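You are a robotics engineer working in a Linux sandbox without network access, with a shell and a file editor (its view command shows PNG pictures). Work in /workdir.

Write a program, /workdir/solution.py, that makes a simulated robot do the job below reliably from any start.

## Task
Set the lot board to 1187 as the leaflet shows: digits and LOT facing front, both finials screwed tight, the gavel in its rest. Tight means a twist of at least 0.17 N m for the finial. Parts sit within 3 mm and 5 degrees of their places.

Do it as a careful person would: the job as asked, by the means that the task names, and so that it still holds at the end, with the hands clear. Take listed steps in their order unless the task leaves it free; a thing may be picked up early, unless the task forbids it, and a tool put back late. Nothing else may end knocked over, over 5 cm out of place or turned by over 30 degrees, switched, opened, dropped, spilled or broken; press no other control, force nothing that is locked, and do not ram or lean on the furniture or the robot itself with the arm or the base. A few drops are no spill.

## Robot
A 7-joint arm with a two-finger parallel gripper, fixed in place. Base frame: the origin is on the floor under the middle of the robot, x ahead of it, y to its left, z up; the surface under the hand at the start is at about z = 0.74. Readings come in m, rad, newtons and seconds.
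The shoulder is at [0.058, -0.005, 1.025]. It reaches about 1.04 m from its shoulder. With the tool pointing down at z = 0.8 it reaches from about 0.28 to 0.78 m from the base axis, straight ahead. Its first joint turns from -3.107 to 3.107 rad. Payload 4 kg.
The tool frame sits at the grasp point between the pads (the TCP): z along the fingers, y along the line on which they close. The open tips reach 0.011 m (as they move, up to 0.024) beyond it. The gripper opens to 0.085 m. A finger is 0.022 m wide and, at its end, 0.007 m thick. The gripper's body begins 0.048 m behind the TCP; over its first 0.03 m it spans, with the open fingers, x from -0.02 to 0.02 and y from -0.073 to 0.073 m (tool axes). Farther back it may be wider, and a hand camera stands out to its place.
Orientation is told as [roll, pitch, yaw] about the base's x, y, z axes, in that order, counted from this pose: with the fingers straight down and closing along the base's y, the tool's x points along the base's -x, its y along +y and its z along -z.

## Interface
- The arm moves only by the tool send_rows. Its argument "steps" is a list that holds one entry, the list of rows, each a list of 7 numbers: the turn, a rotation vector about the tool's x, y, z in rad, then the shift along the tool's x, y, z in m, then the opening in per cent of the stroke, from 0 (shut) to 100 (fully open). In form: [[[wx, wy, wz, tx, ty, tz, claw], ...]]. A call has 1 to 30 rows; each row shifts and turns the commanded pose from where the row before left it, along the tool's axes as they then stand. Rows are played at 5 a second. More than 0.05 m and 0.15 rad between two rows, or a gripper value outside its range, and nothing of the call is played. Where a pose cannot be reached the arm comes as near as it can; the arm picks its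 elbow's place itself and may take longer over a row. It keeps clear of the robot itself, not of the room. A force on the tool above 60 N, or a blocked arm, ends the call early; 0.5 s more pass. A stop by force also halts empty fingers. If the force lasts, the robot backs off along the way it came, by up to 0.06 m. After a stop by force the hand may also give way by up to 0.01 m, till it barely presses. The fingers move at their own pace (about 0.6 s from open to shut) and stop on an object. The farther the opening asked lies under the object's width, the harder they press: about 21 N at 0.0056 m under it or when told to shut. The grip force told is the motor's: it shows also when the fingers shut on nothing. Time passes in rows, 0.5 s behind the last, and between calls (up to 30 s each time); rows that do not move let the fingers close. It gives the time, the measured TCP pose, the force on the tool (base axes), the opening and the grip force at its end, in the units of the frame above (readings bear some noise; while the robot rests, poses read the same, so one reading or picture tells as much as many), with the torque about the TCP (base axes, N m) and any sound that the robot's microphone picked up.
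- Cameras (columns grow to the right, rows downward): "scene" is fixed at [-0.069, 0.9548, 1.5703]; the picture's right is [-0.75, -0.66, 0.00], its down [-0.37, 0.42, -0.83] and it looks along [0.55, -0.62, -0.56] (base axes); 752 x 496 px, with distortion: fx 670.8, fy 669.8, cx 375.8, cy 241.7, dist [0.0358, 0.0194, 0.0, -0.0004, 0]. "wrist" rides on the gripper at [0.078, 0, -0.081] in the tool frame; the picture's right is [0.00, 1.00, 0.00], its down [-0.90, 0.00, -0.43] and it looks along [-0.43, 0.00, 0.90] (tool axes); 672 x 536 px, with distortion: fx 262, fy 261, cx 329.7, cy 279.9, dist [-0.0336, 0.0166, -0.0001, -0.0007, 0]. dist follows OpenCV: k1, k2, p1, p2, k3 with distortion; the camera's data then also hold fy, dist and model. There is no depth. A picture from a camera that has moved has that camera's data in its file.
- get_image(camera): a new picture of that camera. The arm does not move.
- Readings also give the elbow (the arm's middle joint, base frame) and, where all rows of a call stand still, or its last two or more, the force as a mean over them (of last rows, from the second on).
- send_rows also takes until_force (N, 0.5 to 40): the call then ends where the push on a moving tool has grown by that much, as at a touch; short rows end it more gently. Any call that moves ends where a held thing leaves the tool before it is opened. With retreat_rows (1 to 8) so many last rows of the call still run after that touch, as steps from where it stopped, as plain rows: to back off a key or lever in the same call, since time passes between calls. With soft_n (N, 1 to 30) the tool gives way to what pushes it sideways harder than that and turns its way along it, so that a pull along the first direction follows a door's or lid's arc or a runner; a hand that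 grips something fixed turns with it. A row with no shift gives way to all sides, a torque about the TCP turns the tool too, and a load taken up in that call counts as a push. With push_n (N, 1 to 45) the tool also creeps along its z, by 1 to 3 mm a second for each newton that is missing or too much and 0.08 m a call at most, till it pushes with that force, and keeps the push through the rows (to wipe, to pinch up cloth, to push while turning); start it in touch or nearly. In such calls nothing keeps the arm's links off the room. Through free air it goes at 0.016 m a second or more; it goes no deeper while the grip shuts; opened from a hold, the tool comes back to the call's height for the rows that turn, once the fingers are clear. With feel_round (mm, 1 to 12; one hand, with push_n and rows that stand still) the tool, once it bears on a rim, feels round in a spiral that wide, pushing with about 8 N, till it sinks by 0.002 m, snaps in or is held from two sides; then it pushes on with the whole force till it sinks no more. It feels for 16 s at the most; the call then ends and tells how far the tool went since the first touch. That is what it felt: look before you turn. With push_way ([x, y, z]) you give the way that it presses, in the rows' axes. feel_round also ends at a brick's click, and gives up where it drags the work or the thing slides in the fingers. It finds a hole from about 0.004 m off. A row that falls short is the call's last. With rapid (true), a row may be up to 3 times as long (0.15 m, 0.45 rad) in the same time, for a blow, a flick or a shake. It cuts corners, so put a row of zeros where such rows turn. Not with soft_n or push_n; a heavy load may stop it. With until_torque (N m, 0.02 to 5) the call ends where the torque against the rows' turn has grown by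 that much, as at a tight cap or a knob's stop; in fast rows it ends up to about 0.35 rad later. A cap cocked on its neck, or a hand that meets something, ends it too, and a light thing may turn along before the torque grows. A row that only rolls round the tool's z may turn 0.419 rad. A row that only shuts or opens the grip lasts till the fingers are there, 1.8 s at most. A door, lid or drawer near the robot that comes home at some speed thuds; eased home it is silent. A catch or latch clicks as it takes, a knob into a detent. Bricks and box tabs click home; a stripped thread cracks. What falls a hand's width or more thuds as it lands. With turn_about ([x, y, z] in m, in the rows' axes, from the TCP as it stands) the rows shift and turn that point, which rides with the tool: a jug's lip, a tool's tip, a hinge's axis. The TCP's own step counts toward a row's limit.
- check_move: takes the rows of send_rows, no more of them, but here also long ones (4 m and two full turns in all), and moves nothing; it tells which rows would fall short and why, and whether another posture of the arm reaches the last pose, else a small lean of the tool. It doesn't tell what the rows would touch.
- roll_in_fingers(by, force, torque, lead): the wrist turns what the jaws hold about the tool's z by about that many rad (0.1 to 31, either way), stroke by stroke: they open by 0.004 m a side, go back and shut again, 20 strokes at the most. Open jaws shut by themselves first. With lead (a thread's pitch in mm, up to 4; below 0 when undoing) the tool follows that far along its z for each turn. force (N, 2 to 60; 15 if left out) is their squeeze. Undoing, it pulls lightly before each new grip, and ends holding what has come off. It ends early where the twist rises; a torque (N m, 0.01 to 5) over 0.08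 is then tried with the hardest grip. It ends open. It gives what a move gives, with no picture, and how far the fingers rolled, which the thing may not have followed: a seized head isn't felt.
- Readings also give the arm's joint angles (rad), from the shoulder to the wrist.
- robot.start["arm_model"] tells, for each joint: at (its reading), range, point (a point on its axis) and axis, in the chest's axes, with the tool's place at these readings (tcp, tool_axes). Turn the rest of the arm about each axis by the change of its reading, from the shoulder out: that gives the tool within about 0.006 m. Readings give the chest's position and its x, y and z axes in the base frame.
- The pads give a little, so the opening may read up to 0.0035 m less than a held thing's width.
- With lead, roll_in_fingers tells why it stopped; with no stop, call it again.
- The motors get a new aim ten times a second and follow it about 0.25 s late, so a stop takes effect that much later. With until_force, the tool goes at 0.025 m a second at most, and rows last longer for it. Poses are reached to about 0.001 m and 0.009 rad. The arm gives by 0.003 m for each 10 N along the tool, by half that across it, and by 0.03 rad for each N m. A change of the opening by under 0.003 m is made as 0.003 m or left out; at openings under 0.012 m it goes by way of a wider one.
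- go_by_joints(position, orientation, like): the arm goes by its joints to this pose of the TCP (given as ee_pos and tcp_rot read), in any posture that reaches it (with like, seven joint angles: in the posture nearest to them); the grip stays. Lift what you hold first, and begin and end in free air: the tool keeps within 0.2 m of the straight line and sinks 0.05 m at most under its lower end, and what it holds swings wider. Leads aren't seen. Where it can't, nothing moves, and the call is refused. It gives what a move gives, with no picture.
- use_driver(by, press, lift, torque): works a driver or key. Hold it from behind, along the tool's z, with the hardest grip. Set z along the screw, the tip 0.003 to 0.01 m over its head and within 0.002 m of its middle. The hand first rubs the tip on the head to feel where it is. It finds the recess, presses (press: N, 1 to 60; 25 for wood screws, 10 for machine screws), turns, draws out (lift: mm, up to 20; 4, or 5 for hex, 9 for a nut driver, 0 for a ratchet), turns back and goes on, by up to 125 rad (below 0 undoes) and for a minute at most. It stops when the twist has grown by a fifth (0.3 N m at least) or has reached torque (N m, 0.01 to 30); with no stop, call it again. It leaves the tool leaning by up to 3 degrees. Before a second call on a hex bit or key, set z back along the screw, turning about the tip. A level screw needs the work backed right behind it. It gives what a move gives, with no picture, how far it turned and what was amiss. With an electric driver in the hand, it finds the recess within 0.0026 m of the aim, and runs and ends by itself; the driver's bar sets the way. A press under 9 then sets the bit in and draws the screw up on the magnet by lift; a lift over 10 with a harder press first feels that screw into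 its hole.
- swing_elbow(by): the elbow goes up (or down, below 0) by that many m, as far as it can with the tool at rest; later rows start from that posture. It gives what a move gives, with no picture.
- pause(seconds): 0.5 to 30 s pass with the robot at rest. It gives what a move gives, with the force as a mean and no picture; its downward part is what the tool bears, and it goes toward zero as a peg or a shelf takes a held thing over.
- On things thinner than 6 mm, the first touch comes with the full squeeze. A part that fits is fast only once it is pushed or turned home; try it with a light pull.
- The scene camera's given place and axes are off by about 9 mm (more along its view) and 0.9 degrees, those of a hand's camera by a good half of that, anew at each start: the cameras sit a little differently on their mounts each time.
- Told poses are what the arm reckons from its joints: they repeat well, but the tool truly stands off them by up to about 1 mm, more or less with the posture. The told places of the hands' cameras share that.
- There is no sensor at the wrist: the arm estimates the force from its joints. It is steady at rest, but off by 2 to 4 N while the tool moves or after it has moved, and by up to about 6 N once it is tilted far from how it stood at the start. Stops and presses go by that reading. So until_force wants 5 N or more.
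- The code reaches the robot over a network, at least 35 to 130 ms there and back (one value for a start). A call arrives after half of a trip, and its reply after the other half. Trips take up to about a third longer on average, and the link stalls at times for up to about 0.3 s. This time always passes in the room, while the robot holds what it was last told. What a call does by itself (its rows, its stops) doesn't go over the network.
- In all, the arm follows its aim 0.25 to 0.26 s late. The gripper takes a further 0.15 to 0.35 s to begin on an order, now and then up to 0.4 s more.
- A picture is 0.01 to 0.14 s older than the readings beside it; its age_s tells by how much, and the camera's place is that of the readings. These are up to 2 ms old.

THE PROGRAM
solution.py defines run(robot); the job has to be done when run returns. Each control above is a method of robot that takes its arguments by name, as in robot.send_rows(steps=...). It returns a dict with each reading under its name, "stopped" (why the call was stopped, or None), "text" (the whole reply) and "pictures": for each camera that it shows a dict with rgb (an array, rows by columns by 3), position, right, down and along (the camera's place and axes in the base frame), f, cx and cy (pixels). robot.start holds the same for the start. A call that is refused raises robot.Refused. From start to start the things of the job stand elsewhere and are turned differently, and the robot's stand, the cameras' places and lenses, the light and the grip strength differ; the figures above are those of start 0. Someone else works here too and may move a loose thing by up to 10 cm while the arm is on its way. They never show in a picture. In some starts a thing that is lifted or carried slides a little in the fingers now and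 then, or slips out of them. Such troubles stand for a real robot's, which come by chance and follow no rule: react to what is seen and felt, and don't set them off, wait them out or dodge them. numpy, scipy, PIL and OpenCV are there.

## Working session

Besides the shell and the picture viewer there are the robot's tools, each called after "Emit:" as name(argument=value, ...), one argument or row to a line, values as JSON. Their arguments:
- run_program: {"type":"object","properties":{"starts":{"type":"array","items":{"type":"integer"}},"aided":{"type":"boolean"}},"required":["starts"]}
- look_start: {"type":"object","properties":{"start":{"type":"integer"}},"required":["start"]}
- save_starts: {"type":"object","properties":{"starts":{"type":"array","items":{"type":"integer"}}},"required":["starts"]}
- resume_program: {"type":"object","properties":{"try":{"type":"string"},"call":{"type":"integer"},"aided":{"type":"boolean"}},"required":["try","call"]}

Start 0 reads:
time: 0.0
ee_pos: [0.4439, 0.1201, 1.0315]
tcp_rot: [0.0, 0.0, 0.0]
ft_force: [0.0, 0.0, 0.0]
moment: [0.0, 0.0, 0.0]
gripper_width: 0.0852
finger_force: 0.1
joint angles: [-0.442, 0.436, -1.087, 1.599, 0.394, 1.347, 2.445]
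elbow: [0.212, -0.0819, 1.4089]
chest position: [-0.0001, -0.0001, 1.0248]
chest axes: [[1.0, 0.0004, 0.0], [-0.0004, 1.0, 0.0], [0.0, 0.0, 1.0]]
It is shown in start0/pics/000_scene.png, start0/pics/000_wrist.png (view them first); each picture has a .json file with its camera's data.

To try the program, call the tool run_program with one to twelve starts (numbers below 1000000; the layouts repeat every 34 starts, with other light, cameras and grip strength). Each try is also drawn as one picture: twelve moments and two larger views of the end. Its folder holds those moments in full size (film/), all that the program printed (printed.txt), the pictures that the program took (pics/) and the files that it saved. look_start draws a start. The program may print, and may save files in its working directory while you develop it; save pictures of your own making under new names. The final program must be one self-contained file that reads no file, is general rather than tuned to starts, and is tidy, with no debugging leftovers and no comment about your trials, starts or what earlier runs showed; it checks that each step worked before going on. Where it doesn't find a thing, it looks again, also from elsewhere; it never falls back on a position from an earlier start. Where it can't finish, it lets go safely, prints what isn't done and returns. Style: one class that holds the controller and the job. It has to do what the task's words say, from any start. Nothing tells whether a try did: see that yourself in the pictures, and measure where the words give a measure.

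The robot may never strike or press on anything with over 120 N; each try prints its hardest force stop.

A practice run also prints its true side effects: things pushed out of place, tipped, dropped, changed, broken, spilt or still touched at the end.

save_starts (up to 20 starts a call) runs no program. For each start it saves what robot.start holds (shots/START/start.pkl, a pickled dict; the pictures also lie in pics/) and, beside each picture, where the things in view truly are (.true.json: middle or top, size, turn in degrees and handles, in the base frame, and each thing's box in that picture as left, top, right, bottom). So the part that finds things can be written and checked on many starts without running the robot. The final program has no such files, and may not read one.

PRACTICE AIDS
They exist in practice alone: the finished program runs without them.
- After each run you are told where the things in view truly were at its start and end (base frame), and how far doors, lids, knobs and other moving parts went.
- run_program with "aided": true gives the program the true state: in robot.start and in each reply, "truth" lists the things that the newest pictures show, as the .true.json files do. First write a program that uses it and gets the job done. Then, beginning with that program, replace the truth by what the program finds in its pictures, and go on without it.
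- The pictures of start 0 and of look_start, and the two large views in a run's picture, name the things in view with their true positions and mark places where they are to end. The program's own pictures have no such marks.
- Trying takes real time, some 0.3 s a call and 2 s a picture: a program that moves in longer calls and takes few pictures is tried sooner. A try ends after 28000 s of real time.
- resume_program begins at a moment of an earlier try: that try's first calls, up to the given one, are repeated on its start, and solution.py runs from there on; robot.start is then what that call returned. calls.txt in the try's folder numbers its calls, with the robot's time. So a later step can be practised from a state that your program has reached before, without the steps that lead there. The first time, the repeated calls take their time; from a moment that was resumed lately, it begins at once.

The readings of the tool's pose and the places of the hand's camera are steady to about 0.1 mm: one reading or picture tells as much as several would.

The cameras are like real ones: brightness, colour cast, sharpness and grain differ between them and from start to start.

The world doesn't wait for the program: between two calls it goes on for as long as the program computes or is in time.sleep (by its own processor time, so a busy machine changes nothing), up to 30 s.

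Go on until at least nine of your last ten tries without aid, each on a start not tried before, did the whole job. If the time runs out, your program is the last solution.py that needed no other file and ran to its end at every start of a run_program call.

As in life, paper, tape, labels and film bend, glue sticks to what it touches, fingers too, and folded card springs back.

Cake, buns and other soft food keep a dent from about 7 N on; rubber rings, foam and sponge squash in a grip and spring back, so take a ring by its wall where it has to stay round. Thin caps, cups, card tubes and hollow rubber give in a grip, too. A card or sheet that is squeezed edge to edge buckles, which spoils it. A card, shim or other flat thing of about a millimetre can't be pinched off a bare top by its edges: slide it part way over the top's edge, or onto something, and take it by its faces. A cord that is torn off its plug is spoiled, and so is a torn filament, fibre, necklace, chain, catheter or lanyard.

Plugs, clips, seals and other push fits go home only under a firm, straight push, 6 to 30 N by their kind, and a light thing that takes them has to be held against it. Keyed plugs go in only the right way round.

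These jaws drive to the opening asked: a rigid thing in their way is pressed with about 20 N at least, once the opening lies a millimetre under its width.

```bash
cd /workdir; ls -laR . | head -50; cat start0/pics/*.json; nproc; python3 -V; pip list 2>/dev/null
```

```text
.:
total 16
drwxr-xr-x  4 agent agent 4096 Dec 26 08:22 .
drwxr-xr-x 22 root  root  4096 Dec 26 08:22 ..
drwxr-xr-x  2 agent agent 4096 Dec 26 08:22 pics
drwxr-xr-x  3 agent agent 4096 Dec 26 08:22 start0

./pics:
total 8
drwxr-xr-x 2 agent agent 4096 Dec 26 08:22 .
drwxr-xr-x 4 agent agent 4096 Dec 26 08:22 ..

./start0:
total 12
drwxr-xr-x 3 agent agent 4096 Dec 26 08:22 .
drwxr-xr-x 4 agent agent 4096 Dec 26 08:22 ..
drwxr-xr-x 2 agent agent 4096 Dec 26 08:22 pics

./start0/pics:
total 1016
drwxr-xr-x 2 agent agent   4096 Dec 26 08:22 .
drwxr-xr-x 3 agent agent   4096 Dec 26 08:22 ..
-rw-r--r-- 1 agent agent    274 Jan  1  1970 000_scene.json
-rw-r--r-- 1 agent agent 574613 Jan  1  1970 000_scene.png
-rw-r--r-- 1 agent agent    275 Jan  1  1970 000_wrist.json
-rw-r--r-- 1 agent agent 443080 Jan  1  1970 000_wrist.png
{"position": [-0.069, 0.9548, 1.5703], "right": [-0.7492, -0.6623, 0.0], "down": [-0.3728, 0.4217, -0.8265], "along": [0.5474, -0.6193, -0.5629], "f": 670.8, "cx": 375.8, "cy": 241.7, "fy": 669.8, "dist": [0.0358, 0.0194, 0.0, -0.0004, 0], "model": "radial", "age_s": 0.082}{"position": [0.3656, 0.1202, 1.112], "right": [0.0001, 1.0, -0.0005], "down": [0.9032, 0.0002, 0.4293], "along": [0.4293, -0.0005, -0.9032], "f": 262.0, "cx": 329.7, "cy": 279.9, "fy": 261.0, "dist": [-0.0336, 0.0166, -0.0001, -0.0007, 0], "model": "radial", "age_s": 0.023}2
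Python 3.13.15
```

View /workdir/start0/pics/000_scene.png

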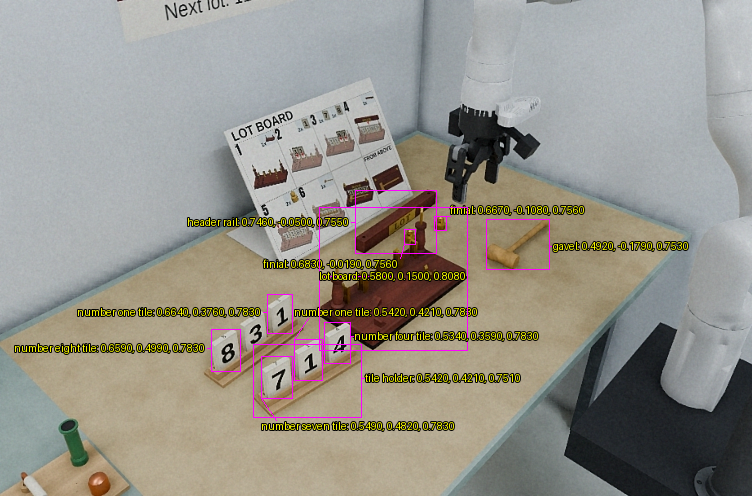

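View /workdir/start0/pics/000_wrist.png

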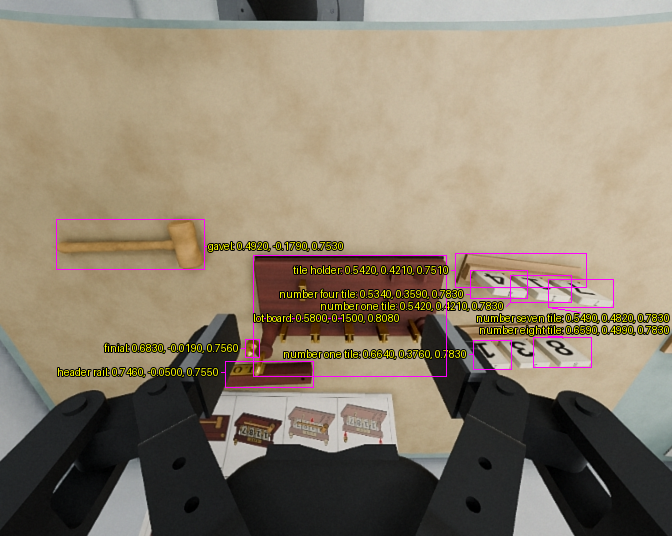

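Emit:
save_starts(
  starts=[0,1,2,3,4,5,6,7,8,9,10,11,12,13,14,15,16,17,18,19],
)

```text
shots/0: start.pkl, pics/000_scene.true.json, pics/000_wrist.true.json
shots/1: start.pkl, pics/000_scene.true.json, pics/000_wrist.true.json
shots/2: start.pkl, pics/000_scene.true.json, pics/000_wrist.true.json
shots/3: start.pkl, pics/000_scene.true.json, pics/000_wrist.true.json
shots/4: start.pkl, pics/000_scene.true.json, pics/000_wrist.true.json
shots/5: start.pkl, pics/000_scene.true.json, pics/000_wrist.true.json
shots/6: start.pkl, pics/000_scene.true.json, pics/000_wrist.true.json
shots/7: start.pkl, pics/000_scene.true.json, pics/000_wrist.true.json
shots/8: start.pkl, pics/000_scene.true.json, pics/000_wrist.true.json
shots/9: start.pkl, pics/000_scene.true.json, pics/000_wrist.true.json
shots/10: start.pkl, pics/000_scene.true.json, pics/000_wrist.true.json
shots/11: start.pkl, pics/000_scene.true.json, pics/000_wrist.true.json
shots/12: start.pkl, pics/000_scene.true.json, pics/000_wrist.true.json
shots/13: start.pkl, pics/000_scene.true.json, pics/000_wrist.true.json
shots/14: start.pkl, pics/000_scene.true.json, pics/000_wrist.true.json
shots/15: start.pkl, pics/000_scene.true.json, pics/000_wrist.true.json
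shots/16: start.pkl, pics/000_scene.true.json, pics/000_wrist.true.json
shots/17: start.pkl, pics/000_scene.true.json, pics/000_wrist.true.json
shots/18: start.pkl, pics/000_scene.true.json, pics/000_wrist.true.json
shots/19: start.pkl, pics/000_scene.true.json, pics/000_wrist.true.json
```

Emit:
look_start(
  start=1,
)

```text
time: 0.0
ee_pos: [0.464, -0.283, 1.028]
tcp_rot: [0.0, 0.0, 0.002]
ft_force: [0.0, 0.0, 0.0]
moment: [0.0, 0.0, 0.0]
gripper_width: 0.0851
finger_force: 0.1
joint angles: [-0.312, 0.476, 0.492, 1.335, -0.222, 1.384, -2.34]
elbow: [0.2441, -0.066, 1.3971]
chest position: [0.0001, -0.0, 1.0248]
chest axes: [[1.0, 0.0004, 0.0], [-0.0004, 1.0, 0.0], [0.0, 0.0, 1.0]]
pictures: runs/002_start1/pics/000_scene.png, runs/002_start1/pics/000_wrist.png
```

View /workdir/runs/002_start1/pics/000_scene.png

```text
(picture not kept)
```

```bash
cd /workdir; ls -R shots/0 runs; cat shots/0/pics/000_scene.true.json; echo; cat shots/0/pics/000_wrist.true.json; python3 -c "
import pickle
s=pickle.load(open('shots/0/start.pkl','rb'))
for k,v in s.items():
    if k=='pictures':
        for c,p in v.items(): print(c,{a:(b if a!='rgb' else b.shape) for a,b in p.items()})
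    else: print(k,v)
"
```

```text
runs:
002_start1

runs/002_start1:
pics

runs/002_start1/pics:
000_scene.json
000_scene.png
000_wrist.json
000_wrist.png

shots/0:
pics
start.pkl

shots/0/pics:
000_scene.json
000_scene.png
000_scene.true.json
000_wrist.json
000_wrist.png
000_wrist.true.json
{"time_s": 0.0, "things": [{"name": "number one tile", "centre": [0.542, 0.421, 0.783], "size": [0.046, 0.01, 0.07], "yaw": -97.0, "tilt": 0, "foot_top_z": [0.748, 0.818], "box": [294, 339, 322, 380]}, {"name": "number one tile", "centre": [0.664, 0.376, 0.783], "size": [0.046, 0.01, 0.07], "yaw": -88.0, "tilt": 0, "foot_top_z": [0.748, 0.818], "box": [267, 294, 292, 333]}, {"name": "number eight tile", "centre": [0.659, 0.499, 0.783], "size": [0.046, 0.01, 0.07], "yaw": -88.0, "tilt": 0, "foot_top_z": [0.748, 0.818], "box": [211, 329, 240, 371]}, {"name": "number seven tile", "centre": [0.549, 0.482, 0.783], "size": [0.046, 0.01, 0.07], "yaw": -97.0, "tilt": 0, "foot_top_z": [0.748, 0.818], "box": [261, 356, 292, 398]}, {"name": "header rail", "centre": [0.746, -0.05, 0.755], "size": [0.274, 0.026, 0.03], "yaw": -87.0, "tilt": 0, "foot_top_z": [0.74, 0.77], "box": [355, 190, 436, 253]}, {"name": "gavel", "centre": [0.492, -0.179, 0.753], "size": [0.215, 0.066, 0.034], "yaw": -88.0, "tilt": 2, "foot_top_z": [0.732, 0.775], "box": [486, 219, 549, 269]}, {"name": "finial", "centre": [0.683, -0.019, 0.756], "size": [0.024, 0.024, 0.032], "yaw": -76.0, "tilt": 0, "foot_top_z": [0.74, 0.772], "box": [404, 229, 415, 244]}, {"name": "finial", "centre": [0.667, -0.108, 0.756], "size": [0.024, 0.024, 0.032], "yaw": -105.0, "tilt": 0, "foot_top_z": [0.74, 0.772], "box": [434, 216, 446, 230]}, {"name": "lot board", "centre": [0.58, 0.15, 0.808], "size": [0.29, 0.14, 0.136], "yaw": -90.0, "tilt":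 0, "foot_top_z": [0.74, 0.876], "box": [319, 207, 467, 350]}, {"name": "number four tile", "centre": [0.534, 0.359, 0.783], "size": [0.046, 0.01, 0.07], "yaw": -97.0, "tilt": 0, "foot_top_z": [0.748, 0.818], "box": [324, 322, 350, 363]}, {"name": "tile holder", "centre": [0.542, 0.421, 0.751], "size": [0.19, 0.05, 0.022], "yaw": -97.0, "tilt": 0, "foot_top_z": [0.74, 0.762], "box": [253, 344, 361, 417]}]}
{"time_s": 0.0, "things": [{"name": "number one tile", "centre": [0.542, 0.421, 0.783], "size": [0.046, 0.01, 0.07], "yaw": -97.0, "tilt": 0, "foot_top_z": [0.748, 0.818], "box": [510, 275, 571, 302]}, {"name": "number one tile", "centre": [0.664, 0.376, 0.783], "size": [0.046, 0.01, 0.07], "yaw": -88.0, "tilt": 0, "foot_top_z": [0.748, 0.818], "box": [473, 340, 511, 369]}, {"name": "number eight tile", "centre": [0.659, 0.499, 0.783], "size": [0.046, 0.01, 0.07], "yaw": -88.0, "tilt": 0, "foot_top_z": [0.748, 0.818], "box": [533, 337, 591, 367]}, {"name": "number seven tile", "centre": [0.549, 0.482, 0.783], "size": [0.046, 0.01, 0.07], "yaw": -97.0, "tilt": 0, "foot_top_z": [0.748, 0.818], "box": [548, 279, 613, 307]}, {"name": "header rail", "centre": [0.746, -0.05, 0.755], "size": [0.274, 0.026, 0.03], "yaw": -87.0, "tilt": 0, "foot_top_z": [0.74, 0.77], "box": [225, 361, 313, 387]}, {"name": "gavel", "centre": [0.492, -0.179, 0.753], "size": [0.215, 0.066, 0.034], "yaw": -88.0, "tilt": 2, "foot_top_z": [0.732, 0.775], "box": [56, 219, 204, 269]}, {"name": "finial", "centre": [0.683, -0.019, 0.756], "size": [0.024, 0.024, 0.032], "yaw": -76.0, "tilt": 0, "foot_top_z": [0.74, 0.772], "box": [245, 339, 259, 357]}, {"name": "finial", "centre": [0.667, -0.108, 0.756], "size": [0.024, 0.024, 0.032], "yaw": -105.0, "tilt": 0, "foot_top_z": [0.74, 0.772]}, {"name": "lot board",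 "centre": [0.58, 0.15, 0.808], "size": [0.29, 0.14, 0.136], "yaw": -90.0, "tilt": 0, "foot_top_z": [0.74, 0.876], "box": [253, 255, 446, 376]}, {"name": "number four tile", "centre": [0.534, 0.359, 0.783], "size": [0.046, 0.01, 0.07], "yaw": -97.0, "tilt": 0, "foot_top_z": [0.748, 0.818], "box": [470, 270, 527, 298]}, {"name": "tile holder", "centre": [0.542, 0.421, 0.751], "size": [0.19, 0.05, 0.022], "yaw": -97.0, "tilt": 0, "foot_top_z": [0.74, 0.762], "box": [455, 253, 586, 287]}]}stopped None
text time: 0.0
ee_pos: [0.4439, 0.1201, 1.0315]
tcp_rot: [0.0, 0.0, 0.0]
ft_force: [0.0, 0.0, 0.0]
moment: [0.0, 0.0, 0.0]
gripper_width: 0.0852
finger_force: 0.1
joint angles: [-0.442, 0.436, -1.087, 1.599, 0.394, 1.347, 2.445]
elbow: [0.212, -0.0819, 1.4089]
chest position: [-0.0001, -0.0001, 1.0248]
chest axes: [[1.0, 0.0004, 0.0], [-0.0004, 1.0, 0.0], [0.0, 0.0, 1.0]]
time 0.0
ee_pos [0.4439, 0.1201, 1.0315]
tcp_rot [0.0, 0.0, 0.0]
ft_force [0.0, 0.0, 0.0]
moment [0.0, 0.0, 0.0]
gripper_width 0.0852
finger_force 0.1
joint angles [-0.442, 0.436, -1.087, 1.599, 0.394, 1.347, 2.445]
elbow [0.212, -0.0819, 1.4089]
chest position [-0.0001, -0.0001, 1.0248]
chest axes [[1.0, 0.0004, 0.0], [-0.0004, 1.0, 0.0], [0.0, 0.0, 1.0]]
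scene {'position': array([-0.069 ,  0.9548,  1.5703]), 'right': array([-0.7492, -0.6623,  0.    ]), 'down': array([-0.3728,  0.4217, -0.8265]), 'along': array([ 0.5474, -0.6193, -0.5629]), 'f': 670.8, 'cx': 375.8, 'cy': 241.7, 'fy': 669.8, 'dist': array([ 0.0358,  0.0194,  0.    , -0.0004,  0.    ]), 'model': 'radial', 'age_s': 0.082, 'rgb': (496, 752, 3)}
wrist {'position': array([0.3656, 0.1202, 1.112 ]), 'right': array([ 1.e-04,  1.e+00, -5.e-04]), 'down': array([9.032e-01, 2.000e-04, 4.293e-01]), 'along': array([ 4.293e-01, -5.000e-04, -9.032e-01]), 'f': 262.0, 'cx': 329.7, 'cy': 279.9, 'fy': 261.0, 'dist': array([-0.0336,  0.0166, -0.0001, -0.0007,  0.    ]), 'model': 'radial', 'age_s': 0.023, 'rgb': (536, 672, 3)}
arm_model {'at': [-0.44227, 0.43633, -1.08821, 1.59942, 0.39444, 1.34705, 2.44538], 'range': [[-3.05433, 3.05433], [-2.19911, 2.19911], [-3.05433, 3.05433], [0.03491, 2.53073], [-3.05433, 3.05433], [-2.04204, 2.04204], [-3.05433, 3.05433]], 'point': [[0.06, 0.0, -0.1284], [0.0577, -0.0049, 0.0], [0.1353, -0.0487, 0.1907], [0.2123, -0.0819, 0.3837], [0.3648, 0.0534, 0.3398], [0.444, 0.1198, 0.3163], [0.4439, 0.1198, 0.1489]], 'axis': [[0.0, 0.0, 1.0], [0.428, 0.9038, 0.0], [-0.3819, 0.1809, -0.9063], [-0.5269, 0.763, 0.3743], [-0.748, -0.6255, 0.222], [-0.6415, 0.7671, -0.0004], [-0.0001, 0.0004, 1.0]], 'slides': [False, False, False, False, False, False, False], 'tcp': [0.4439, 0.1198, 0.0068], 'tool_axes': [[-1.0, -0.0002, -0.0001], [-0.0002, 1.0, -0.0004], [0.0001, -0.0004, -1.0]]}
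```

Emit:
save_starts(
  starts=[20,21,22,23,24,25,26,27,28,29,30,31,32,33],
)

```text
shots/20: start.pkl, pics/000_scene.true.json, pics/000_wrist.true.json
shots/21: start.pkl, pics/000_scene.true.json, pics/000_wrist.true.json
shots/22: start.pkl, pics/000_scene.true.json, pics/000_wrist.true.json
shots/23: start.pkl, pics/000_scene.true.json, pics/000_wrist.true.json
shots/24: start.pkl, pics/000_scene.true.json, pics/000_wrist.true.json
shots/25: start.pkl, pics/000_scene.true.json, pics/000_wrist.true.json
shots/26: start.pkl, pics/000_scene.true.json, pics/000_wrist.true.json
shots/27: start.pkl, pics/000_scene.true.json, pics/000_wrist.true.json
shots/28: start.pkl, pics/000_scene.true.json, pics/000_wrist.true.json
shots/29: start.pkl, pics/000_scene.true.json, pics/000_wrist.true.json
shots/30: start.pkl, pics/000_scene.true.json, pics/000_wrist.true.json
shots/31: start.pkl, pics/000_scene.true.json, pics/000_wrist.true.json
shots/32: start.pkl, pics/000_scene.true.json, pics/000_wrist.true.json
shots/33: start.pkl, pics/000_scene.true.json, pics/000_wrist.true.json
```

```bash
cd /workdir; cat > /tmp/ov.py <<'E'
import json,pickle,numpy as np,cv2
for s in range(34):
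    st=pickle.load(open(f'shots/{s}/start.pkl','rb'))
    T={}
    for c in ('scene','wrist'):
        for t in json.load(open(f'shots/{s}/pics/000_{c}.true.json'))['things']:
            T[(t['name'],tuple(t['centre']))]=t
    print('==',s,st['ee_pos'],st['tcp_rot'],st['joint angles'],'cam',st['pictures']['scene']['position'],st['pictures']['scene']['rgb'].shape,st['pictures']['scene']['f'],st['pictures']['wrist']['rgb'].shape,st['pictures']['wrist']['f'], st['chest position'])
    for k,t in sorted(T.items()):
        print('    ',t['name'],t['centre'],t['size'],t['yaw'],t['tilt'],t['foot_top_z'], {a:b for a,b in t.items() if a not in('name','centre','size','yaw','tilt','foot_top_z','box')} or '')
E
python3 /tmp/ov.py > /tmp/ov.txt; head -c 14000 /tmp/ov.txt; grep == /tmp/ov.txt | tail -22
```

```text
== 0 [0.4439, 0.1201, 1.0315] [0.0, 0.0, 0.0] [-0.442, 0.436, -1.087, 1.599, 0.394, 1.347, 2.445] cam [-0.069   0.9548  1.5703] (496, 752, 3) 670.8 (536, 672, 3) 262.0 [-0.0001, -0.0001, 1.0248]
     finial [0.667, -0.108, 0.756] [0.024, 0.024, 0.032] -105.0 0 [0.74, 0.772] 
     finial [0.683, -0.019, 0.756] [0.024, 0.024, 0.032] -76.0 0 [0.74, 0.772] 
     gavel [0.492, -0.179, 0.753] [0.215, 0.066, 0.034] -88.0 2 [0.732, 0.775] 
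     header rail [0.746, -0.05, 0.755] [0.274, 0.026, 0.03] -87.0 0 [0.74, 0.77] 
     lot board [0.58, 0.15, 0.808] [0.29, 0.14, 0.136] -90.0 0 [0.74, 0.876] 
     number eight tile [0.659, 0.499, 0.783] [0.046, 0.01, 0.07] -88.0 0 [0.748, 0.818] 
     number four tile [0.534, 0.359, 0.783] [0.046, 0.01, 0.07] -97.0 0 [0.748, 0.818] 
     number one tile [0.542, 0.421, 0.783] [0.046, 0.01, 0.07] -97.0 0 [0.748, 0.818] 
     number one tile [0.664, 0.376, 0.783] [0.046, 0.01, 0.07] -88.0 0 [0.748, 0.818] 
     number seven tile [0.549, 0.482, 0.783] [0.046, 0.01, 0.07] -97.0 0 [0.748, 0.818] 
     tile holder [0.542, 0.421, 0.751] [0.19, 0.05, 0.022] -97.0 0 [0.74, 0.762] 
== 1 [0.464, -0.283, 1.028] [0.0, 0.0, 0.002] [-0.312, 0.476, 0.492, 1.335, -0.222, 1.384, -2.34] cam [0.0882 0.3597 1.6555] (496, 752, 3) 455.4 (536, 672, 3) 262.0 [0.0001, -0.0, 1.0248]
     finial [0.725, -0.236, 0.756] [0.024, 0.024, 0.032] -109.0 0 [0.74, 0.772] 
     finial [0.75, -0.178, 0.752] [0.024, 0.024, 0.032] 180.0 87 [0.739, 0.765] 
     gavel [0.474, -0.268, 0.753] [0.215, 0.066, 0.034] -48.0 2 [0.732, 0.775] 
     header rail [0.638, -0.252, 0.755] [0.274, 0.026, 0.03] -84.0 0 [0.74, 0.77] 
     lot board [0.58, 0.05, 0.808] [0.29, 0.14, 0.136] -90.0 0 [0.74, 0.876] 
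     number eight tile [0.734, 0.302, 0.783] [0.046, 0.01, 0.07] -102.0 0 [0.748, 0.818] 
     number one tile [0.397, 0.313, 0.783] [0.046, 0.01, 0.07] -61.0 0 [0.748, 0.818] 
     number one tile [0.708, 0.181, 0.783] [0.046, 0.01, 0.07] -102.0 0 [0.748, 0.818] 
     number seven tile [0.367, 0.367, 0.783] [0.046, 0.01, 0.07] -61.0 0 [0.748, 0.818] 
== 2 [0.4408, 0.1306, 1.0706] [0.0, 0.0, 0.0] [-0.429, 0.417, -1.126, 1.499, 0.377, 1.463, 2.438] cam [-0.0718  0.9153  1.575 ] (496, 752, 3) 670.8 (536, 672, 3) 262.0 [0.0001, 0.0001, 1.0248]
     finial [0.563, -0.203, 0.756] [0.024, 0.024, 0.032] -76.0 0 [0.74, 0.772] 
     finial [0.591, -0.159, 0.756] [0.024, 0.024, 0.032] -101.0 0 [0.74, 0.772] 
     gavel [0.418, -0.26, 0.753] [0.215, 0.066, 0.034] -106.0 2 [0.732, 0.775] 
     header rail [0.705, -0.203, 0.755] [0.274, 0.026, 0.03] 97.0 0 [0.74, 0.77] 
     lot board [0.53, 0.05, 0.808] [0.29, 0.14, 0.136] -90.0 0 [0.74, 0.876] 
     number eight tile [0.706, 0.366, 0.783] [0.046, 0.01, 0.07] -104.0 0 [0.748, 0.818] 
     number four tile [0.471, 0.251, 0.783] [0.046, 0.01, 0.07] -71.0 0 [0.748, 0.818] 
     number one tile [0.45, 0.31, 0.783] [0.046, 0.01, 0.07] -71.0 0 [0.748, 0.818] 
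     number one tile [0.676, 0.246, 0.783] [0.046, 0.01, 0.07] -104.0 0 [0.748, 0.818] 
     number seven tile [0.43, 0.368, 0.783] [0.046, 0.01, 0.07] -71.0 0 [0.748, 0.818] 
     number three tile [0.691, 0.306, 0.783] [0.046, 0.01, 0.07] -104.0 0 [0.748, 0.818] 
     tile holder [0.45, 0.31, 0.751] [0.19, 0.05, 0.022] -71.0 0 [0.74, 0.762] 
     tile holder [0.691, 0.306, 0.751] [0.19, 0.05, 0.022] -104.0 0 [0.74, 0.762] 
== 3 [0.3973, 0.2316, 1.0956] [0.0, 0.0, 0.0] [0.199, 0.274, -0.543, 1.421, 0.141, 1.485, 2.403] cam [-0.1471  0.5834  1.4368] (496, 752, 3) 670.8 (536, 672, 3) 262.0 [-0.0, -0.0001, 1.0249]
     finial [0.631, 0.017, 0.756] [0.024, 0.024, 0.032] -69.0 0 [0.74, 0.772] 
     finial [0.658, -0.181, 0.756] [0.024, 0.024, 0.032] -104.0 0 [0.74, 0.772] 
     gavel [0.488, -0.183, 0.753] [0.215, 0.066, 0.034] -79.0 2 [0.732, 0.775] 
     header rail [0.714, -0.146, 0.755] [0.274, 0.026, 0.03] -87.0 0 [0.74, 0.77] 
     lot board [0.53, 0.1, 0.808] [0.29, 0.14, 0.136] -90.0 0 [0.74, 0.876] 
     number eight tile [0.575, 0.43, 0.783] [0.046, 0.01, 0.07] -57.0 0 [0.748, 0.818] 
     number four tile [0.41, 0.326, 0.783] [0.046, 0.01, 0.07] -85.0 0 [0.748, 0.818] 
     number one tile [0.405, 0.388, 0.783] [0.046, 0.01, 0.07] -85.0 0 [0.748, 0.818] 
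     number one tile [0.643, 0.327, 0.783] [0.046, 0.01, 0.07] -57.0 0 [0.748, 0.818] 
     number seven tile [0.4, 0.45, 0.783] [0.046, 0.01, 0.07] -85.0 0 [0.748, 0.818] 
     number three tile [0.609, 0.378, 0.783] [0.046, 0.01, 0.07] -57.0 0 [0.748, 0.818] 
     tile holder [0.405, 0.388, 0.751] [0.19, 0.05, 0.022] -85.0 0 [0.74, 0.762] 
     tile holder [0.609, 0.378, 0.751] [0.19, 0.05, 0.022] -57.0 0 [0.74, 0.762] 
== 4 [0.4408, 0.2409, 1.0761] [0.0, 0.0, 0.0] [0.323, 0.36, -0.356, 1.342, 0.124, 1.461, 2.47] cam [ 0.217  -0.3767  1.5953] (496, 752, 3) 535.4 (536, 672, 3) 262.0 [0.0001, 0.0001, 1.0247]
     finial [0.757, -0.092, 0.756] [0.024, 0.024, 0.032] -54.0 0 [0.74, 0.772] 
     finial [0.766, -0.154, 0.752] [0.024, 0.024, 0.032] 50.0 87 [0.739, 0.765] 
     gavel [0.529, -0.174, 0.753] [0.215, 0.066, 0.034] -59.0 2 [0.732, 0.775] 
     header rail [0.444, 0.084, 0.755] [0.274, 0.026, 0.03] 121.0 0 [0.74, 0.77] 
     lot board [0.63, 0.1, 0.808] [0.29, 0.14, 0.136] -90.0 0 [0.74, 0.876] 
     number eight tile [0.6, 0.469, 0.783] [0.046, 0.01, 0.07] -84.0 0 [0.748, 0.818] 
     number four tile [0.467, 0.266, 0.783] [0.046, 0.01, 0.07] -101.0 0 [0.748, 0.818] 
     number one tile [0.478, 0.327, 0.783] [0.046, 0.01, 0.07] -101.0 0 [0.748, 0.818] 
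     number one tile [0.614, 0.346, 0.783] [0.046, 0.01, 0.07] -84.0 0 [0.748, 0.818] 
     number seven tile [0.49, 0.388, 0.783] [0.046, 0.01, 0.07] -101.0 0 [0.748, 0.818] 
     number three tile [0.607, 0.407, 0.783] [0.046, 0.01, 0.07] -84.0 0 [0.748, 0.818] 
     tile holder [0.478, 0.327, 0.751] [0.19, 0.05, 0.022] -101.0 0 [0.74, 0.762] 
     tile holder [0.607, 0.407, 0.751] [0.19, 0.05, 0.022] -84.0 0 [0.74, 0.762] 
== 5 [0.3261, 0.3544, 0.9881] [0.0, 0.0, 0.0] [0.845, 0.375, -0.112, 1.588, 0.044, 1.182, 2.176] cam [0.3484 0.7327 1.4272] (496, 752, 3) 528.4 (536, 672, 3) 262.0 [-0.0001, 0.0, 1.0248]
     finial [0.712, -0.219, 0.752] [0.024, 0.024, 0.032] -147.0 87 [0.739, 0.765] 
     finial [0.74, -0.303, 0.756] [0.024, 0.024, 0.032] -108.0 0 [0.74, 0.772] 
     gavel [0.47, -0.312, 0.753] [0.215, 0.066, 0.034] -68.0 2 [0.732, 0.775] 
     header rail [0.643, -0.368, 0.755] [0.274, 0.026, 0.03] 89.0 0 [0.74, 0.77] 
     number eight tile [0.554, 0.363, 0.783] [0.046, 0.01, 0.07] -81.0 0 [0.748, 0.818] 
     number four tile [0.468, 0.248, 0.783] [0.046, 0.01, 0.07] -92.0 0 [0.748, 0.818] 
     number one tile [0.469, 0.31, 0.783] [0.046, 0.01, 0.07] -92.0 0 [0.748, 0.818] 
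     number one tile [0.573, 0.24, 0.783] [0.046, 0.01, 0.07] -81.0 0 [0.748, 0.818] 
     number seven tile [0.471, 0.372, 0.783] [0.046, 0.01, 0.07] -92.0 0 [0.748, 0.818] 
     number three tile [0.563, 0.301, 0.783] [0.046, 0.01, 0.07] -81.0 0 [0.748, 0.818] 
     safety valve [0.525, 0.662, 0.752] [0.018, 0.018, 0.025] -90.0 0 [0.74, 0.765] 
     steam dome [0.602, 0.615, 0.761] [0.026, 0.026, 0.027] -90.0 0 [0.748, 0.775] 
     thumb nut [0.525, 0.602, 0.746] [0.018, 0.018, 0.012] -90.0 0 [0.74, 0.752] 
     tile holder [0.469, 0.31, 0.751] [0.19, 0.05, 0.022] -92.0 0 [0.74, 0.762] 
     tile holder [0.563, 0.301, 0.751] [0.19, 0.05, 0.022] -81.0 0 [0.74, 0.762] 
== 6 [0.4761, 0.2157, 1.0137] [0.0, -0.002, 0.0] [0.065, 0.489, -0.656, 1.429, 0.3, 1.323, 2.405] cam [-0.1944  0.8966  1.6479] (496, 752, 3) 670.8 (536, 672, 3) 262.0 [0.0, 0.0, 1.0249]
     finial [0.651, -0.217, 0.756] [0.024, 0.024, 0.032] -76.0 0 [0.74, 0.772] 
     finial [0.682, -0.138, 0.752] [0.024, 0.024, 0.032] 157.0 87 [0.739, 0.765] 
     gavel [0.375, -0.138, 0.753] [0.215, 0.066, 0.034] -109.0 2 [0.732, 0.775] 
     header rail [0.579, -0.256, 0.755] [0.274, 0.026, 0.03] 93.0 0 [0.74, 0.77] 
     leaflet [0.739, 0.139, 0.873] [0.42, 0.193, 0.265] -86.0 0 [0.74, 1.005] 
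     lot board [0.53, 0.1, 0.808] [0.29, 0.14, 0.136] -90.0 0 [0.74, 0.876] 
     number eight tile [0.571, 0.443, 0.783] [0.046, 0.01, 0.07] -96.0 0 [0.748, 0.818] 
     number four tile [0.391, 0.358, 0.783] [0.046, 0.01, 0.07] -122.0 0 [0.748, 0.818] 
     number one tile [0.424, 0.41, 0.783] [0.046, 0.01, 0.07] -122.0 0 [0.748, 0.818] 
     number one tile [0.558, 0.32, 0.783] [0.046, 0.01, 0.07] -96.0 0 [0.748, 0.818] 
     number seven tile [0.457, 0.463, 0.783] [0.046, 0.01, 0.07] -122.0 0 [0.748, 0.818] 
     number three tile [0.565, 0.381, 0.783] [0.046, 0.01, 0.07] -96.0 0 [0.748, 0.818] 
     tile holder [0.424, 0.41, 0.751] [0.19, 0.05, 0.022] -122.0 0 [0.74, 0.762] 
     tile holder [0.565, 0.381, 0.751] [0.19, 0.05, 0.022] -96.0 0 [0.74, 0.762] 
== 7 [0.3433, -0.3041, 1.0464] [0.0, 0.002, 0.0] [-0.82, 0.267, 0.005, 1.545, -0.002, 1.332, -2.316] cam [0.2684 0.6839 1.4866] (496, 752, 3) 580.6 (536, 672, 3) 262.0 [-0.0, -0.0001, 1.0248]
     finial [0.728, -0.199, 0.752] [0.024, 0.024, 0.032] 2.0 87 [0.739, 0.765] 
     finial [0.761, -0.264, 0.756] [0.024, 0.024, 0.032] -55.0 0 [0.74, 0.772] 
     gavel [0.514, -0.284, 0.753] [0.215, 0.066, 0.034] -82.0 2 [0.732, 0.775] 
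     header rail [0.632, -0.273, 0.755] [0.274, 0.026, 0.03] -84.0 0 [0.74, 0.77] 
     number eight tile [0.57, 0.372, 0.783] [0.046, 0.01, 0.07] -81.0 0 [0.748, 0.818] 
     number one tile [0.408, 0.195, 0.783] [0.046, 0.01, 0.07] -120.0 0 [0.748, 0.818] 
     number one tile [0.59, 0.25, 0.783] [0.046, 0.01, 0.07] -81.0 0 [0.748, 0.818] 
     number seven tile [0.44, 0.249, 0.783] [0.046, 0.01, 0.07] -120.0 0 [0.748, 0.818] 
== 8 [0.5195, 0.1581, 0.9938] [0.0, 0.002, 0.0] [-0.154, 0.599, -0.833, 1.405, 0.443, 1.333, 2.445] cam [-0.2298  0.7723  1.6158] (496, 752, 3) 670.8 (536, 672, 3) 262.0 [0.0, -0.0001, 1.0248]
     finial [0.644, -0.118, 0.752] [0.024, 0.024, 0.032] 41.0 87 [0.739, 0.765] 
     finial [0.69, -0.191, 0.756] [0.024, 0.024, 0.032] -93.0 0 [0.74, 0.772] 
     gavel [0.398, -0.235, 0.753] [0.215, 0.066, 0.034] -60.0 2 [0.732, 0.775] 
     header rail [0.58, -0.265, 0.755] [0.274, 0.026, 0.03] -90.0 0 [0.74, 0.77] 
     leaflet [0.827, 0.121, 0.873] [0.42, 0.193, 0.265] -93.0 0 [0.74, 1.005] 
     lot board [0.53, 0.05, 0.808] [0.29, 0.14, 0.136] -90.0 0 [0.74, 0.876] 
     number eight tile [0.654, 0.397, 0.783] [0.046, 0.01, 0.07] -117.0 0 [0.748, 0.818] 
     number four tile [0.469, 0.266, 0.783] [0.046, 0.01, 0.07] -79.0 0 [0.748, 0.818] 
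     number one tile [0.457, 0.327, 0.783] [0.046, 0.01, 0.07] -79.0 0 [0.748, 0.818] 
     number one tile [0.597, 0.286, 0.783] [0.046, 0.01, 0.07] -117.0 0 [0.748, 0.818] 
     number seven tile [0.445, 0.388, 0.783] [0.046, 0.01, 0.07] -79.0 0 [0.748, 0.818] 
     number three tile [0.625, 0.341, 0.783] [0.046, 0.01, 0.07] -117.0 0 [0.748, 0.818] 
     tile holder [0.457, 0.327, 0.751] [0.19, 0.05, 0.022] -79.0 0 [0.74, 0.762] 
     tile holder [0.625, 0.341, 0.751] [0.19, 0.05, 0.022] -117.0 0 [0.74, 0.762] 
== 9 [0.4891, -0.0824, 1.0625] [0.0, 0.0, -0.002] [0.176, 0.323, 0.524, 1.45, -0.162, 1.412, -2.793] cam [0.2771 0.7583 1.8993] (496, 752, 3) 670.8 (536, 672, 3) 262.0 [0.0, -0.0, 1.0247]
     finial [0.741, -0.266, 0.752] [0.024, 0.024, 0.032] -3.0 87 [0.739, 0.765] 
     finial [0.746, -0.106, 0.756] [0.024, 0.024, 0.032] -102.0 0 [0.74, 0.772] 
     gavel [0.543, -0.233, 0.753] [0.215, 0.066, 0.034] -78.0 2 [0.732, 0.775] 
     header rail [0.675, -0.261, 0.755] [0.274, 0.026, 0.03] -87.0 0 [0.74, 0.77] 
     lot board [0.63, 0.05, 0.808] [0.29, 0.14, 0.136] -90.0 0 [0.74, 0.876] 
     number eight tile [0.69, 0.412, 0.783] [0.046, 0.01, 0.07] -80.0 0 [0.748, 0.818] 
     number one tile [0.575, 0.35, 0.783] [0.046, 0.01, 0.07] -79.0 0 [0.748, 0.818] 
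     number one tile [0.711, 0.29, 0.783] [0.046, 0.01, 0.07] -80.0 0 [0.748, 0.818] 
     number seven tile [0.564, 0.411, 0.783] [0.046, 0.01, 0.07] -79.0 0 [0.748, 0.818] 
== 10 [0.5332, -0.1056, 1.0279] [-0.002, 0.0, 0.002] [0.197, 0.483, 0.684, 1.374, -0.302, 1.389, -2.656] cam [0.086  0.5661 1.5658] (496, 752, 3) 661.4 (536, 672, 3) 262.0 [-0.0001, 0.0001, 1.0248]
     finial [0.695, -0.086, 0.756] [0.024, 0.024, 0.032] -76.0 0 [0.74, 0.772] 
     finial [0.699, -0.157, 0.756] [0.024, 0.024, 0.032] -83.0 0 [0.74, 0.772] 
     gavel [0.538, -0.185, 0.753] [0.215, 0.066, 0.034] -97.0 2 [0.732, 0.775] 
     header rail [0.64, -0.203, 0.755] [0.274, 0.026, 0.03] -90.0 0 [0.74, 0.77] 
     leaflet [0.856, 0.017, 0.873] [0.42, 0.193, 0.265] -81.0 0 [0.74, 1.005] 
     lot board [0.58, 0.1, 0.808] [0.29, 0.14, 0.136] -90.0 0 [0.74, 0.876] 
     number eight tile [0.683, 0.438, 0.783] [0.046, 0.01, 0.07] -98.0 0 [0.748, 0.818] 
     number four tile [0.431, 0.22, 0.783] [0.046, 0.01, 0.07] -82.0 0 [0.748, 0.818] 
     number one tile [0.422, 0.281, 0.783] [0.046, 0.01, 0.07] -82.0 0 [0.748, 0.818] 
     number one tile [0.666, 0.315, 0.783] [0.046, 0.01, 0.07] -98.0 0 [0.748, 0.818] 
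     number seven tile [0.414, 0.343, 0.783] [0.046, 0.01, 0.07] -82.0 0 [0.748, 0.818] 
== 11 [0.2908, 0.3565, 0.9882] [0.0, 0.0, 0.0] [0.976, 0.33, -0.023, 1.651, 0.009, 1.161, 2.14] cam [0.1902 0.4696 1.6548] (496, 752, 3) 500.7 (536, 672, 3) 262.0 [0.0001, -0.0002, 1.0249]
     finial [0.668, -0.119, 0.756] [0.024, 0.024, 0.032] -123.0 0 [0.74, 0.772] 
     finial [0.777, -0.209, 0.756] [0.024, 0.024, 0.032] -126.0 0 [0.74, 0.772] 
     gavel [0.397, -0.245, 0.753] [0.215, 0.066, 0.034] -88.0 2 [0.732, 0.775] 
     header rail [0.59, -0.28, 0.755] [0.274, 0.026, 0.03] -90.0 0 [0.74, 0.77] 
     number eight tile [0.609, 0.376, 0.783] [0.046, 0.01, 0.07] -82.0 0 [0.748, 0.818] 
     number four tile [0.446, 0.297, 0.783] [0.046, 0.01, 0.07] -76.0 0 [0.748, 0.818] 
     number one tile [0.431, 0.358, 0.783] [0.046, 0.01, 0.07] -76.0 0 [0.748, 0.818] 
     number one tile [0.626, 0.253, 0.783] [0.046, 0.01, 0.07] -82.0 0 [0.748, 0.818] 
     number seven tile [0.416, 0.418, 0.783] [0.046, 0.01, 0.07] -76.0 0 [0.748, 0.818] 
     number three tile [0.617, 0.== 12 [0.4408, 0.3177, 1.0543] [0.0, 0.0, 0.0] [0.667, 0.454, -0.044, 1.243, 0.019, 1.445, 2.435] cam [ 0.1696 -0.3659  1.6563] (496, 752, 3) 565.0 (536, 672, 3) 262.0 [-0.0, -0.0, 1.0246]
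== 13 [0.4629, -0.1463, 1.0175] [0.0, 0.0, 0.002] [0.164, 0.358, 0.726, 1.593, -0.244, 1.283, -2.541] cam [-0.1214  0.4777  1.3694] (496, 752, 3) 640.7 (536, 672, 3) 262.0 [-0.0, -0.0001, 1.0248]
== 14 [0.2604, 0.3791, 1.0492] [0.0, -0.002, 0.0] [1.08, 0.293, -0.003, 1.497, 0.002, 1.349, 2.059] cam [0.3163 0.7094 1.5908] (496, 752, 3) 526.8 (536, 672, 3) 262.0 [-0.0001, -0.0001, 1.0249]
== 15 [0.4593, 0.0258, 1.049] [0.0, 0.0, 0.0] [-0.693, 0.417, -1.101, 1.564, 0.375, 1.393, 2.7] cam [-0.2399  0.8414  1.511 ] (496, 752, 3) 670.8 (536, 672, 3) 262.0 [0.0001, -0.0001, 1.0249]
== 16 [0.476, -0.0387, 1.0143] [0.0, 0.0, 0.002] [0.798, 0.661, 1.538, 1.646, -0.665, 1.491, -2.346] cam [-0.1581  0.7583  1.7492] (496, 752, 3) 670.8 (536, 672, 3) 262.0 [-0.0, 0.0001, 1.0249]
== 17 [0.4257, -0.1736, 1.059] [0.002, 0.0, 0.002] [0.216, 0.293, 0.894, 1.571, -0.232, 1.391, -2.442] cam [0.0659 0.4085 1.6095] (496, 752, 3) 559.5 (536, 672, 3) 262.0 [0.0002, -0.0001, 1.0248]
== 18 [0.459, 0.0263, 1.0414] [0.0, 0.0, 0.002] [-0.695, 0.429, -1.112, 1.581, 0.391, 1.375, 2.686] cam [0.3151 1.1639 1.5963] (496, 752, 3) 670.8 (536, 672, 3) 262.0 [0.0, 0.0001, 1.0248]
== 19 [0.497, -0.2197, 1.0185] [0.0, 0.0, 0.002] [-0.075, 0.494, 0.644, 1.377, -0.295, 1.367, -2.421] cam [0.1268 0.9067 1.6269] (496, 752, 3) 670.8 (536, 672, 3) 262.0 [0.0, 0.0001, 1.0249]
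== 20 [0.4426, -0.1234, 1.0725] [0.0, 0.002, 0.002] [-0.061, 0.222, 0.326, 1.529, -0.072, 1.405, -2.749] cam [0.06   0.7334 1.5129] (496, 752, 3) 647.8 (536, 672, 3) 262.0 [0.0, 0.0001, 1.0248]
== 21 [0.3492, 0.2577, 1.0228] [0.0, 0.0, 0.0] [0.567, 0.225, -0.197, 1.684, 0.047, 1.236, 2.368] cam [ 0.2074 -0.4304  1.6501] (496, 752, 3) 549.7 (536, 672, 3) 262.0 [-0.0001, 0.0001, 1.0247]
== 22 [0.4368, 0.1434, 1.0353] [0.0, 0.0, 0.002] [-0.368, 0.424, -1.063, 1.588, 0.377, 1.353, 2.403] cam [0.4473 0.7765 1.6063] (496, 752, 3) 512.0 (536, 672, 3) 262.0 [-0.0001, 0.0001, 1.0249]
== 23 [0.3831, 0.2556, 1.0011] [0.002, -0.002, 0.002] [0.449, 0.305, -0.288, 1.658, 0.093, 1.189, 2.384] cam [0.3003 0.2563 1.7938] (496, 752, 3) 412.3 (536, 672, 3) 262.0 [0.0, 0.0001, 1.0249]
== 24 [0.4722, 0.084, 1.0426] [0.0, 0.0, 0.0] [-0.508, 0.482, -1.1, 1.515, 0.431, 1.408, 2.529] cam [0.0221 0.6122 1.3899] (496, 752, 3) 633.8 (536, 672, 3) 262.0 [0.0, 0.0, 1.0249]
== 25 [0.3976, -0.2314, 1.0951] [0.0, -0.002, 0.0] [-0.295, 0.234, 0.407, 1.447, -0.093, 1.48, -2.44] cam [0.2032 0.5548 1.6235] (496, 752, 3) 486.1 (536, 672, 3) 262.0 [-0.0001, 0.0001, 1.0248]
== 26 [0.5195, -0.1598, 1.0125] [0.0, 0.0, 0.0] [0.096, 0.503, 0.707, 1.403, -0.326, 1.354, -2.522] cam [0.1885 0.5875 1.5357] (496, 752, 3) 547.7 (536, 672, 3) 262.0 [-0.0001, -0.0001, 1.0248]
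== 27 [0.4283, -0.0751, 1.067] [0.002, 0.0, 0.0] [-2.426, -0.693, -1.374, 1.585, -0.682, 1.688, -2.124] cam [0.3081 0.6239 1.5806] (496, 752, 3) 549.8 (536, 672, 3) 262.0 [-0.0, 0.0001, 1.0249]
== 28 [0.3754, 0.2657, 1.0769] [0.0, 0.0, 0.0] [0.496, 0.258, -0.267, 1.47, 0.068, 1.424, 2.377] cam [ 0.1081 -0.4218  1.5752] (496, 752, 3) 544.1 (536, 672, 3) 262.0 [-0.0002, -0.0002, 1.0248]
== 29 [0.4523, -0.1883, 1.0391] [-0.002, -0.002, 0.0] [0.002, 0.342, 0.641, 1.522, -0.206, 1.344, -2.485] cam [-0.3016  0.7861  1.5818] (496, 752, 3) 670.8 (536, 672, 3) 262.0 [0.0, -0.0, 1.0248]
== 30 [0.4182, -0.1896, 1.0793] [0.002, 0.002, 0.0] [-0.037, 0.244, 0.597, 1.504, -0.138, 1.438, -2.503] cam [0.1405 0.428  1.6406] (496, 752, 3) 530.9 (536, 672, 3) 262.0 [0.0001, 0.0, 1.0247]
== 31 [0.5036, -0.0713, 1.0807] [0.0, 0.0, 0.0] [0.202, 0.349, 0.541, 1.358, -0.178, 1.484, -2.813] cam [0.2154 0.9943 1.6643] (496, 752, 3) 670.8 (536, 672, 3) 262.0 [-0.0001, 0.0001, 1.0246]
== 32 [0.5237, -0.1458, 1.034] [0.0, 0.0, 0.0] [0.124, 0.487, 0.712, 1.354, -0.314, 1.414, -2.564] cam [0.0815 0.5031 1.6276] (496, 752, 3) 618.8 (536, 672, 3) 262.0 [-0.0001, -0.0, 1.0249]
== 33 [0.4547, 0.0675, 1.0621] [0.002, 0.002, 0.0] [-0.597, 0.419, -1.124, 1.527, 0.375, 1.436, 2.595] cam [0.0386 0.4581 1.6354] (496, 752, 3) 542.3 (536, 672, 3) 262.0 [-0.0001, 0.0, 1.0249]
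```

```bash
cd /workdir; mkdir -p /tmp/v; python3 -c "
import pickle,numpy as np,cv2
for k in range(0,34,9):
    ims=[]
    for s in range(k,k+9):
        if s<34:
            st=pickle.load(open(f'shots/{s}/start.pkl','rb'))
            im=cv2.resize(st['pictures']['scene']['rgb'][...,::-1],(660,436))
            cv2.putText(im,str(s),(5,25),0,1,(0,0,255),2)
        else: im=np.zeros((436,660,3),np.uint8)
        ims.append(im)
    cv2.imwrite(f'/tmp/v/m{k}.jpg',np.vstack([np.hstack(ims[i:i+3]) for i in (0,3,6)]))
"
```

```text
(no output)
```

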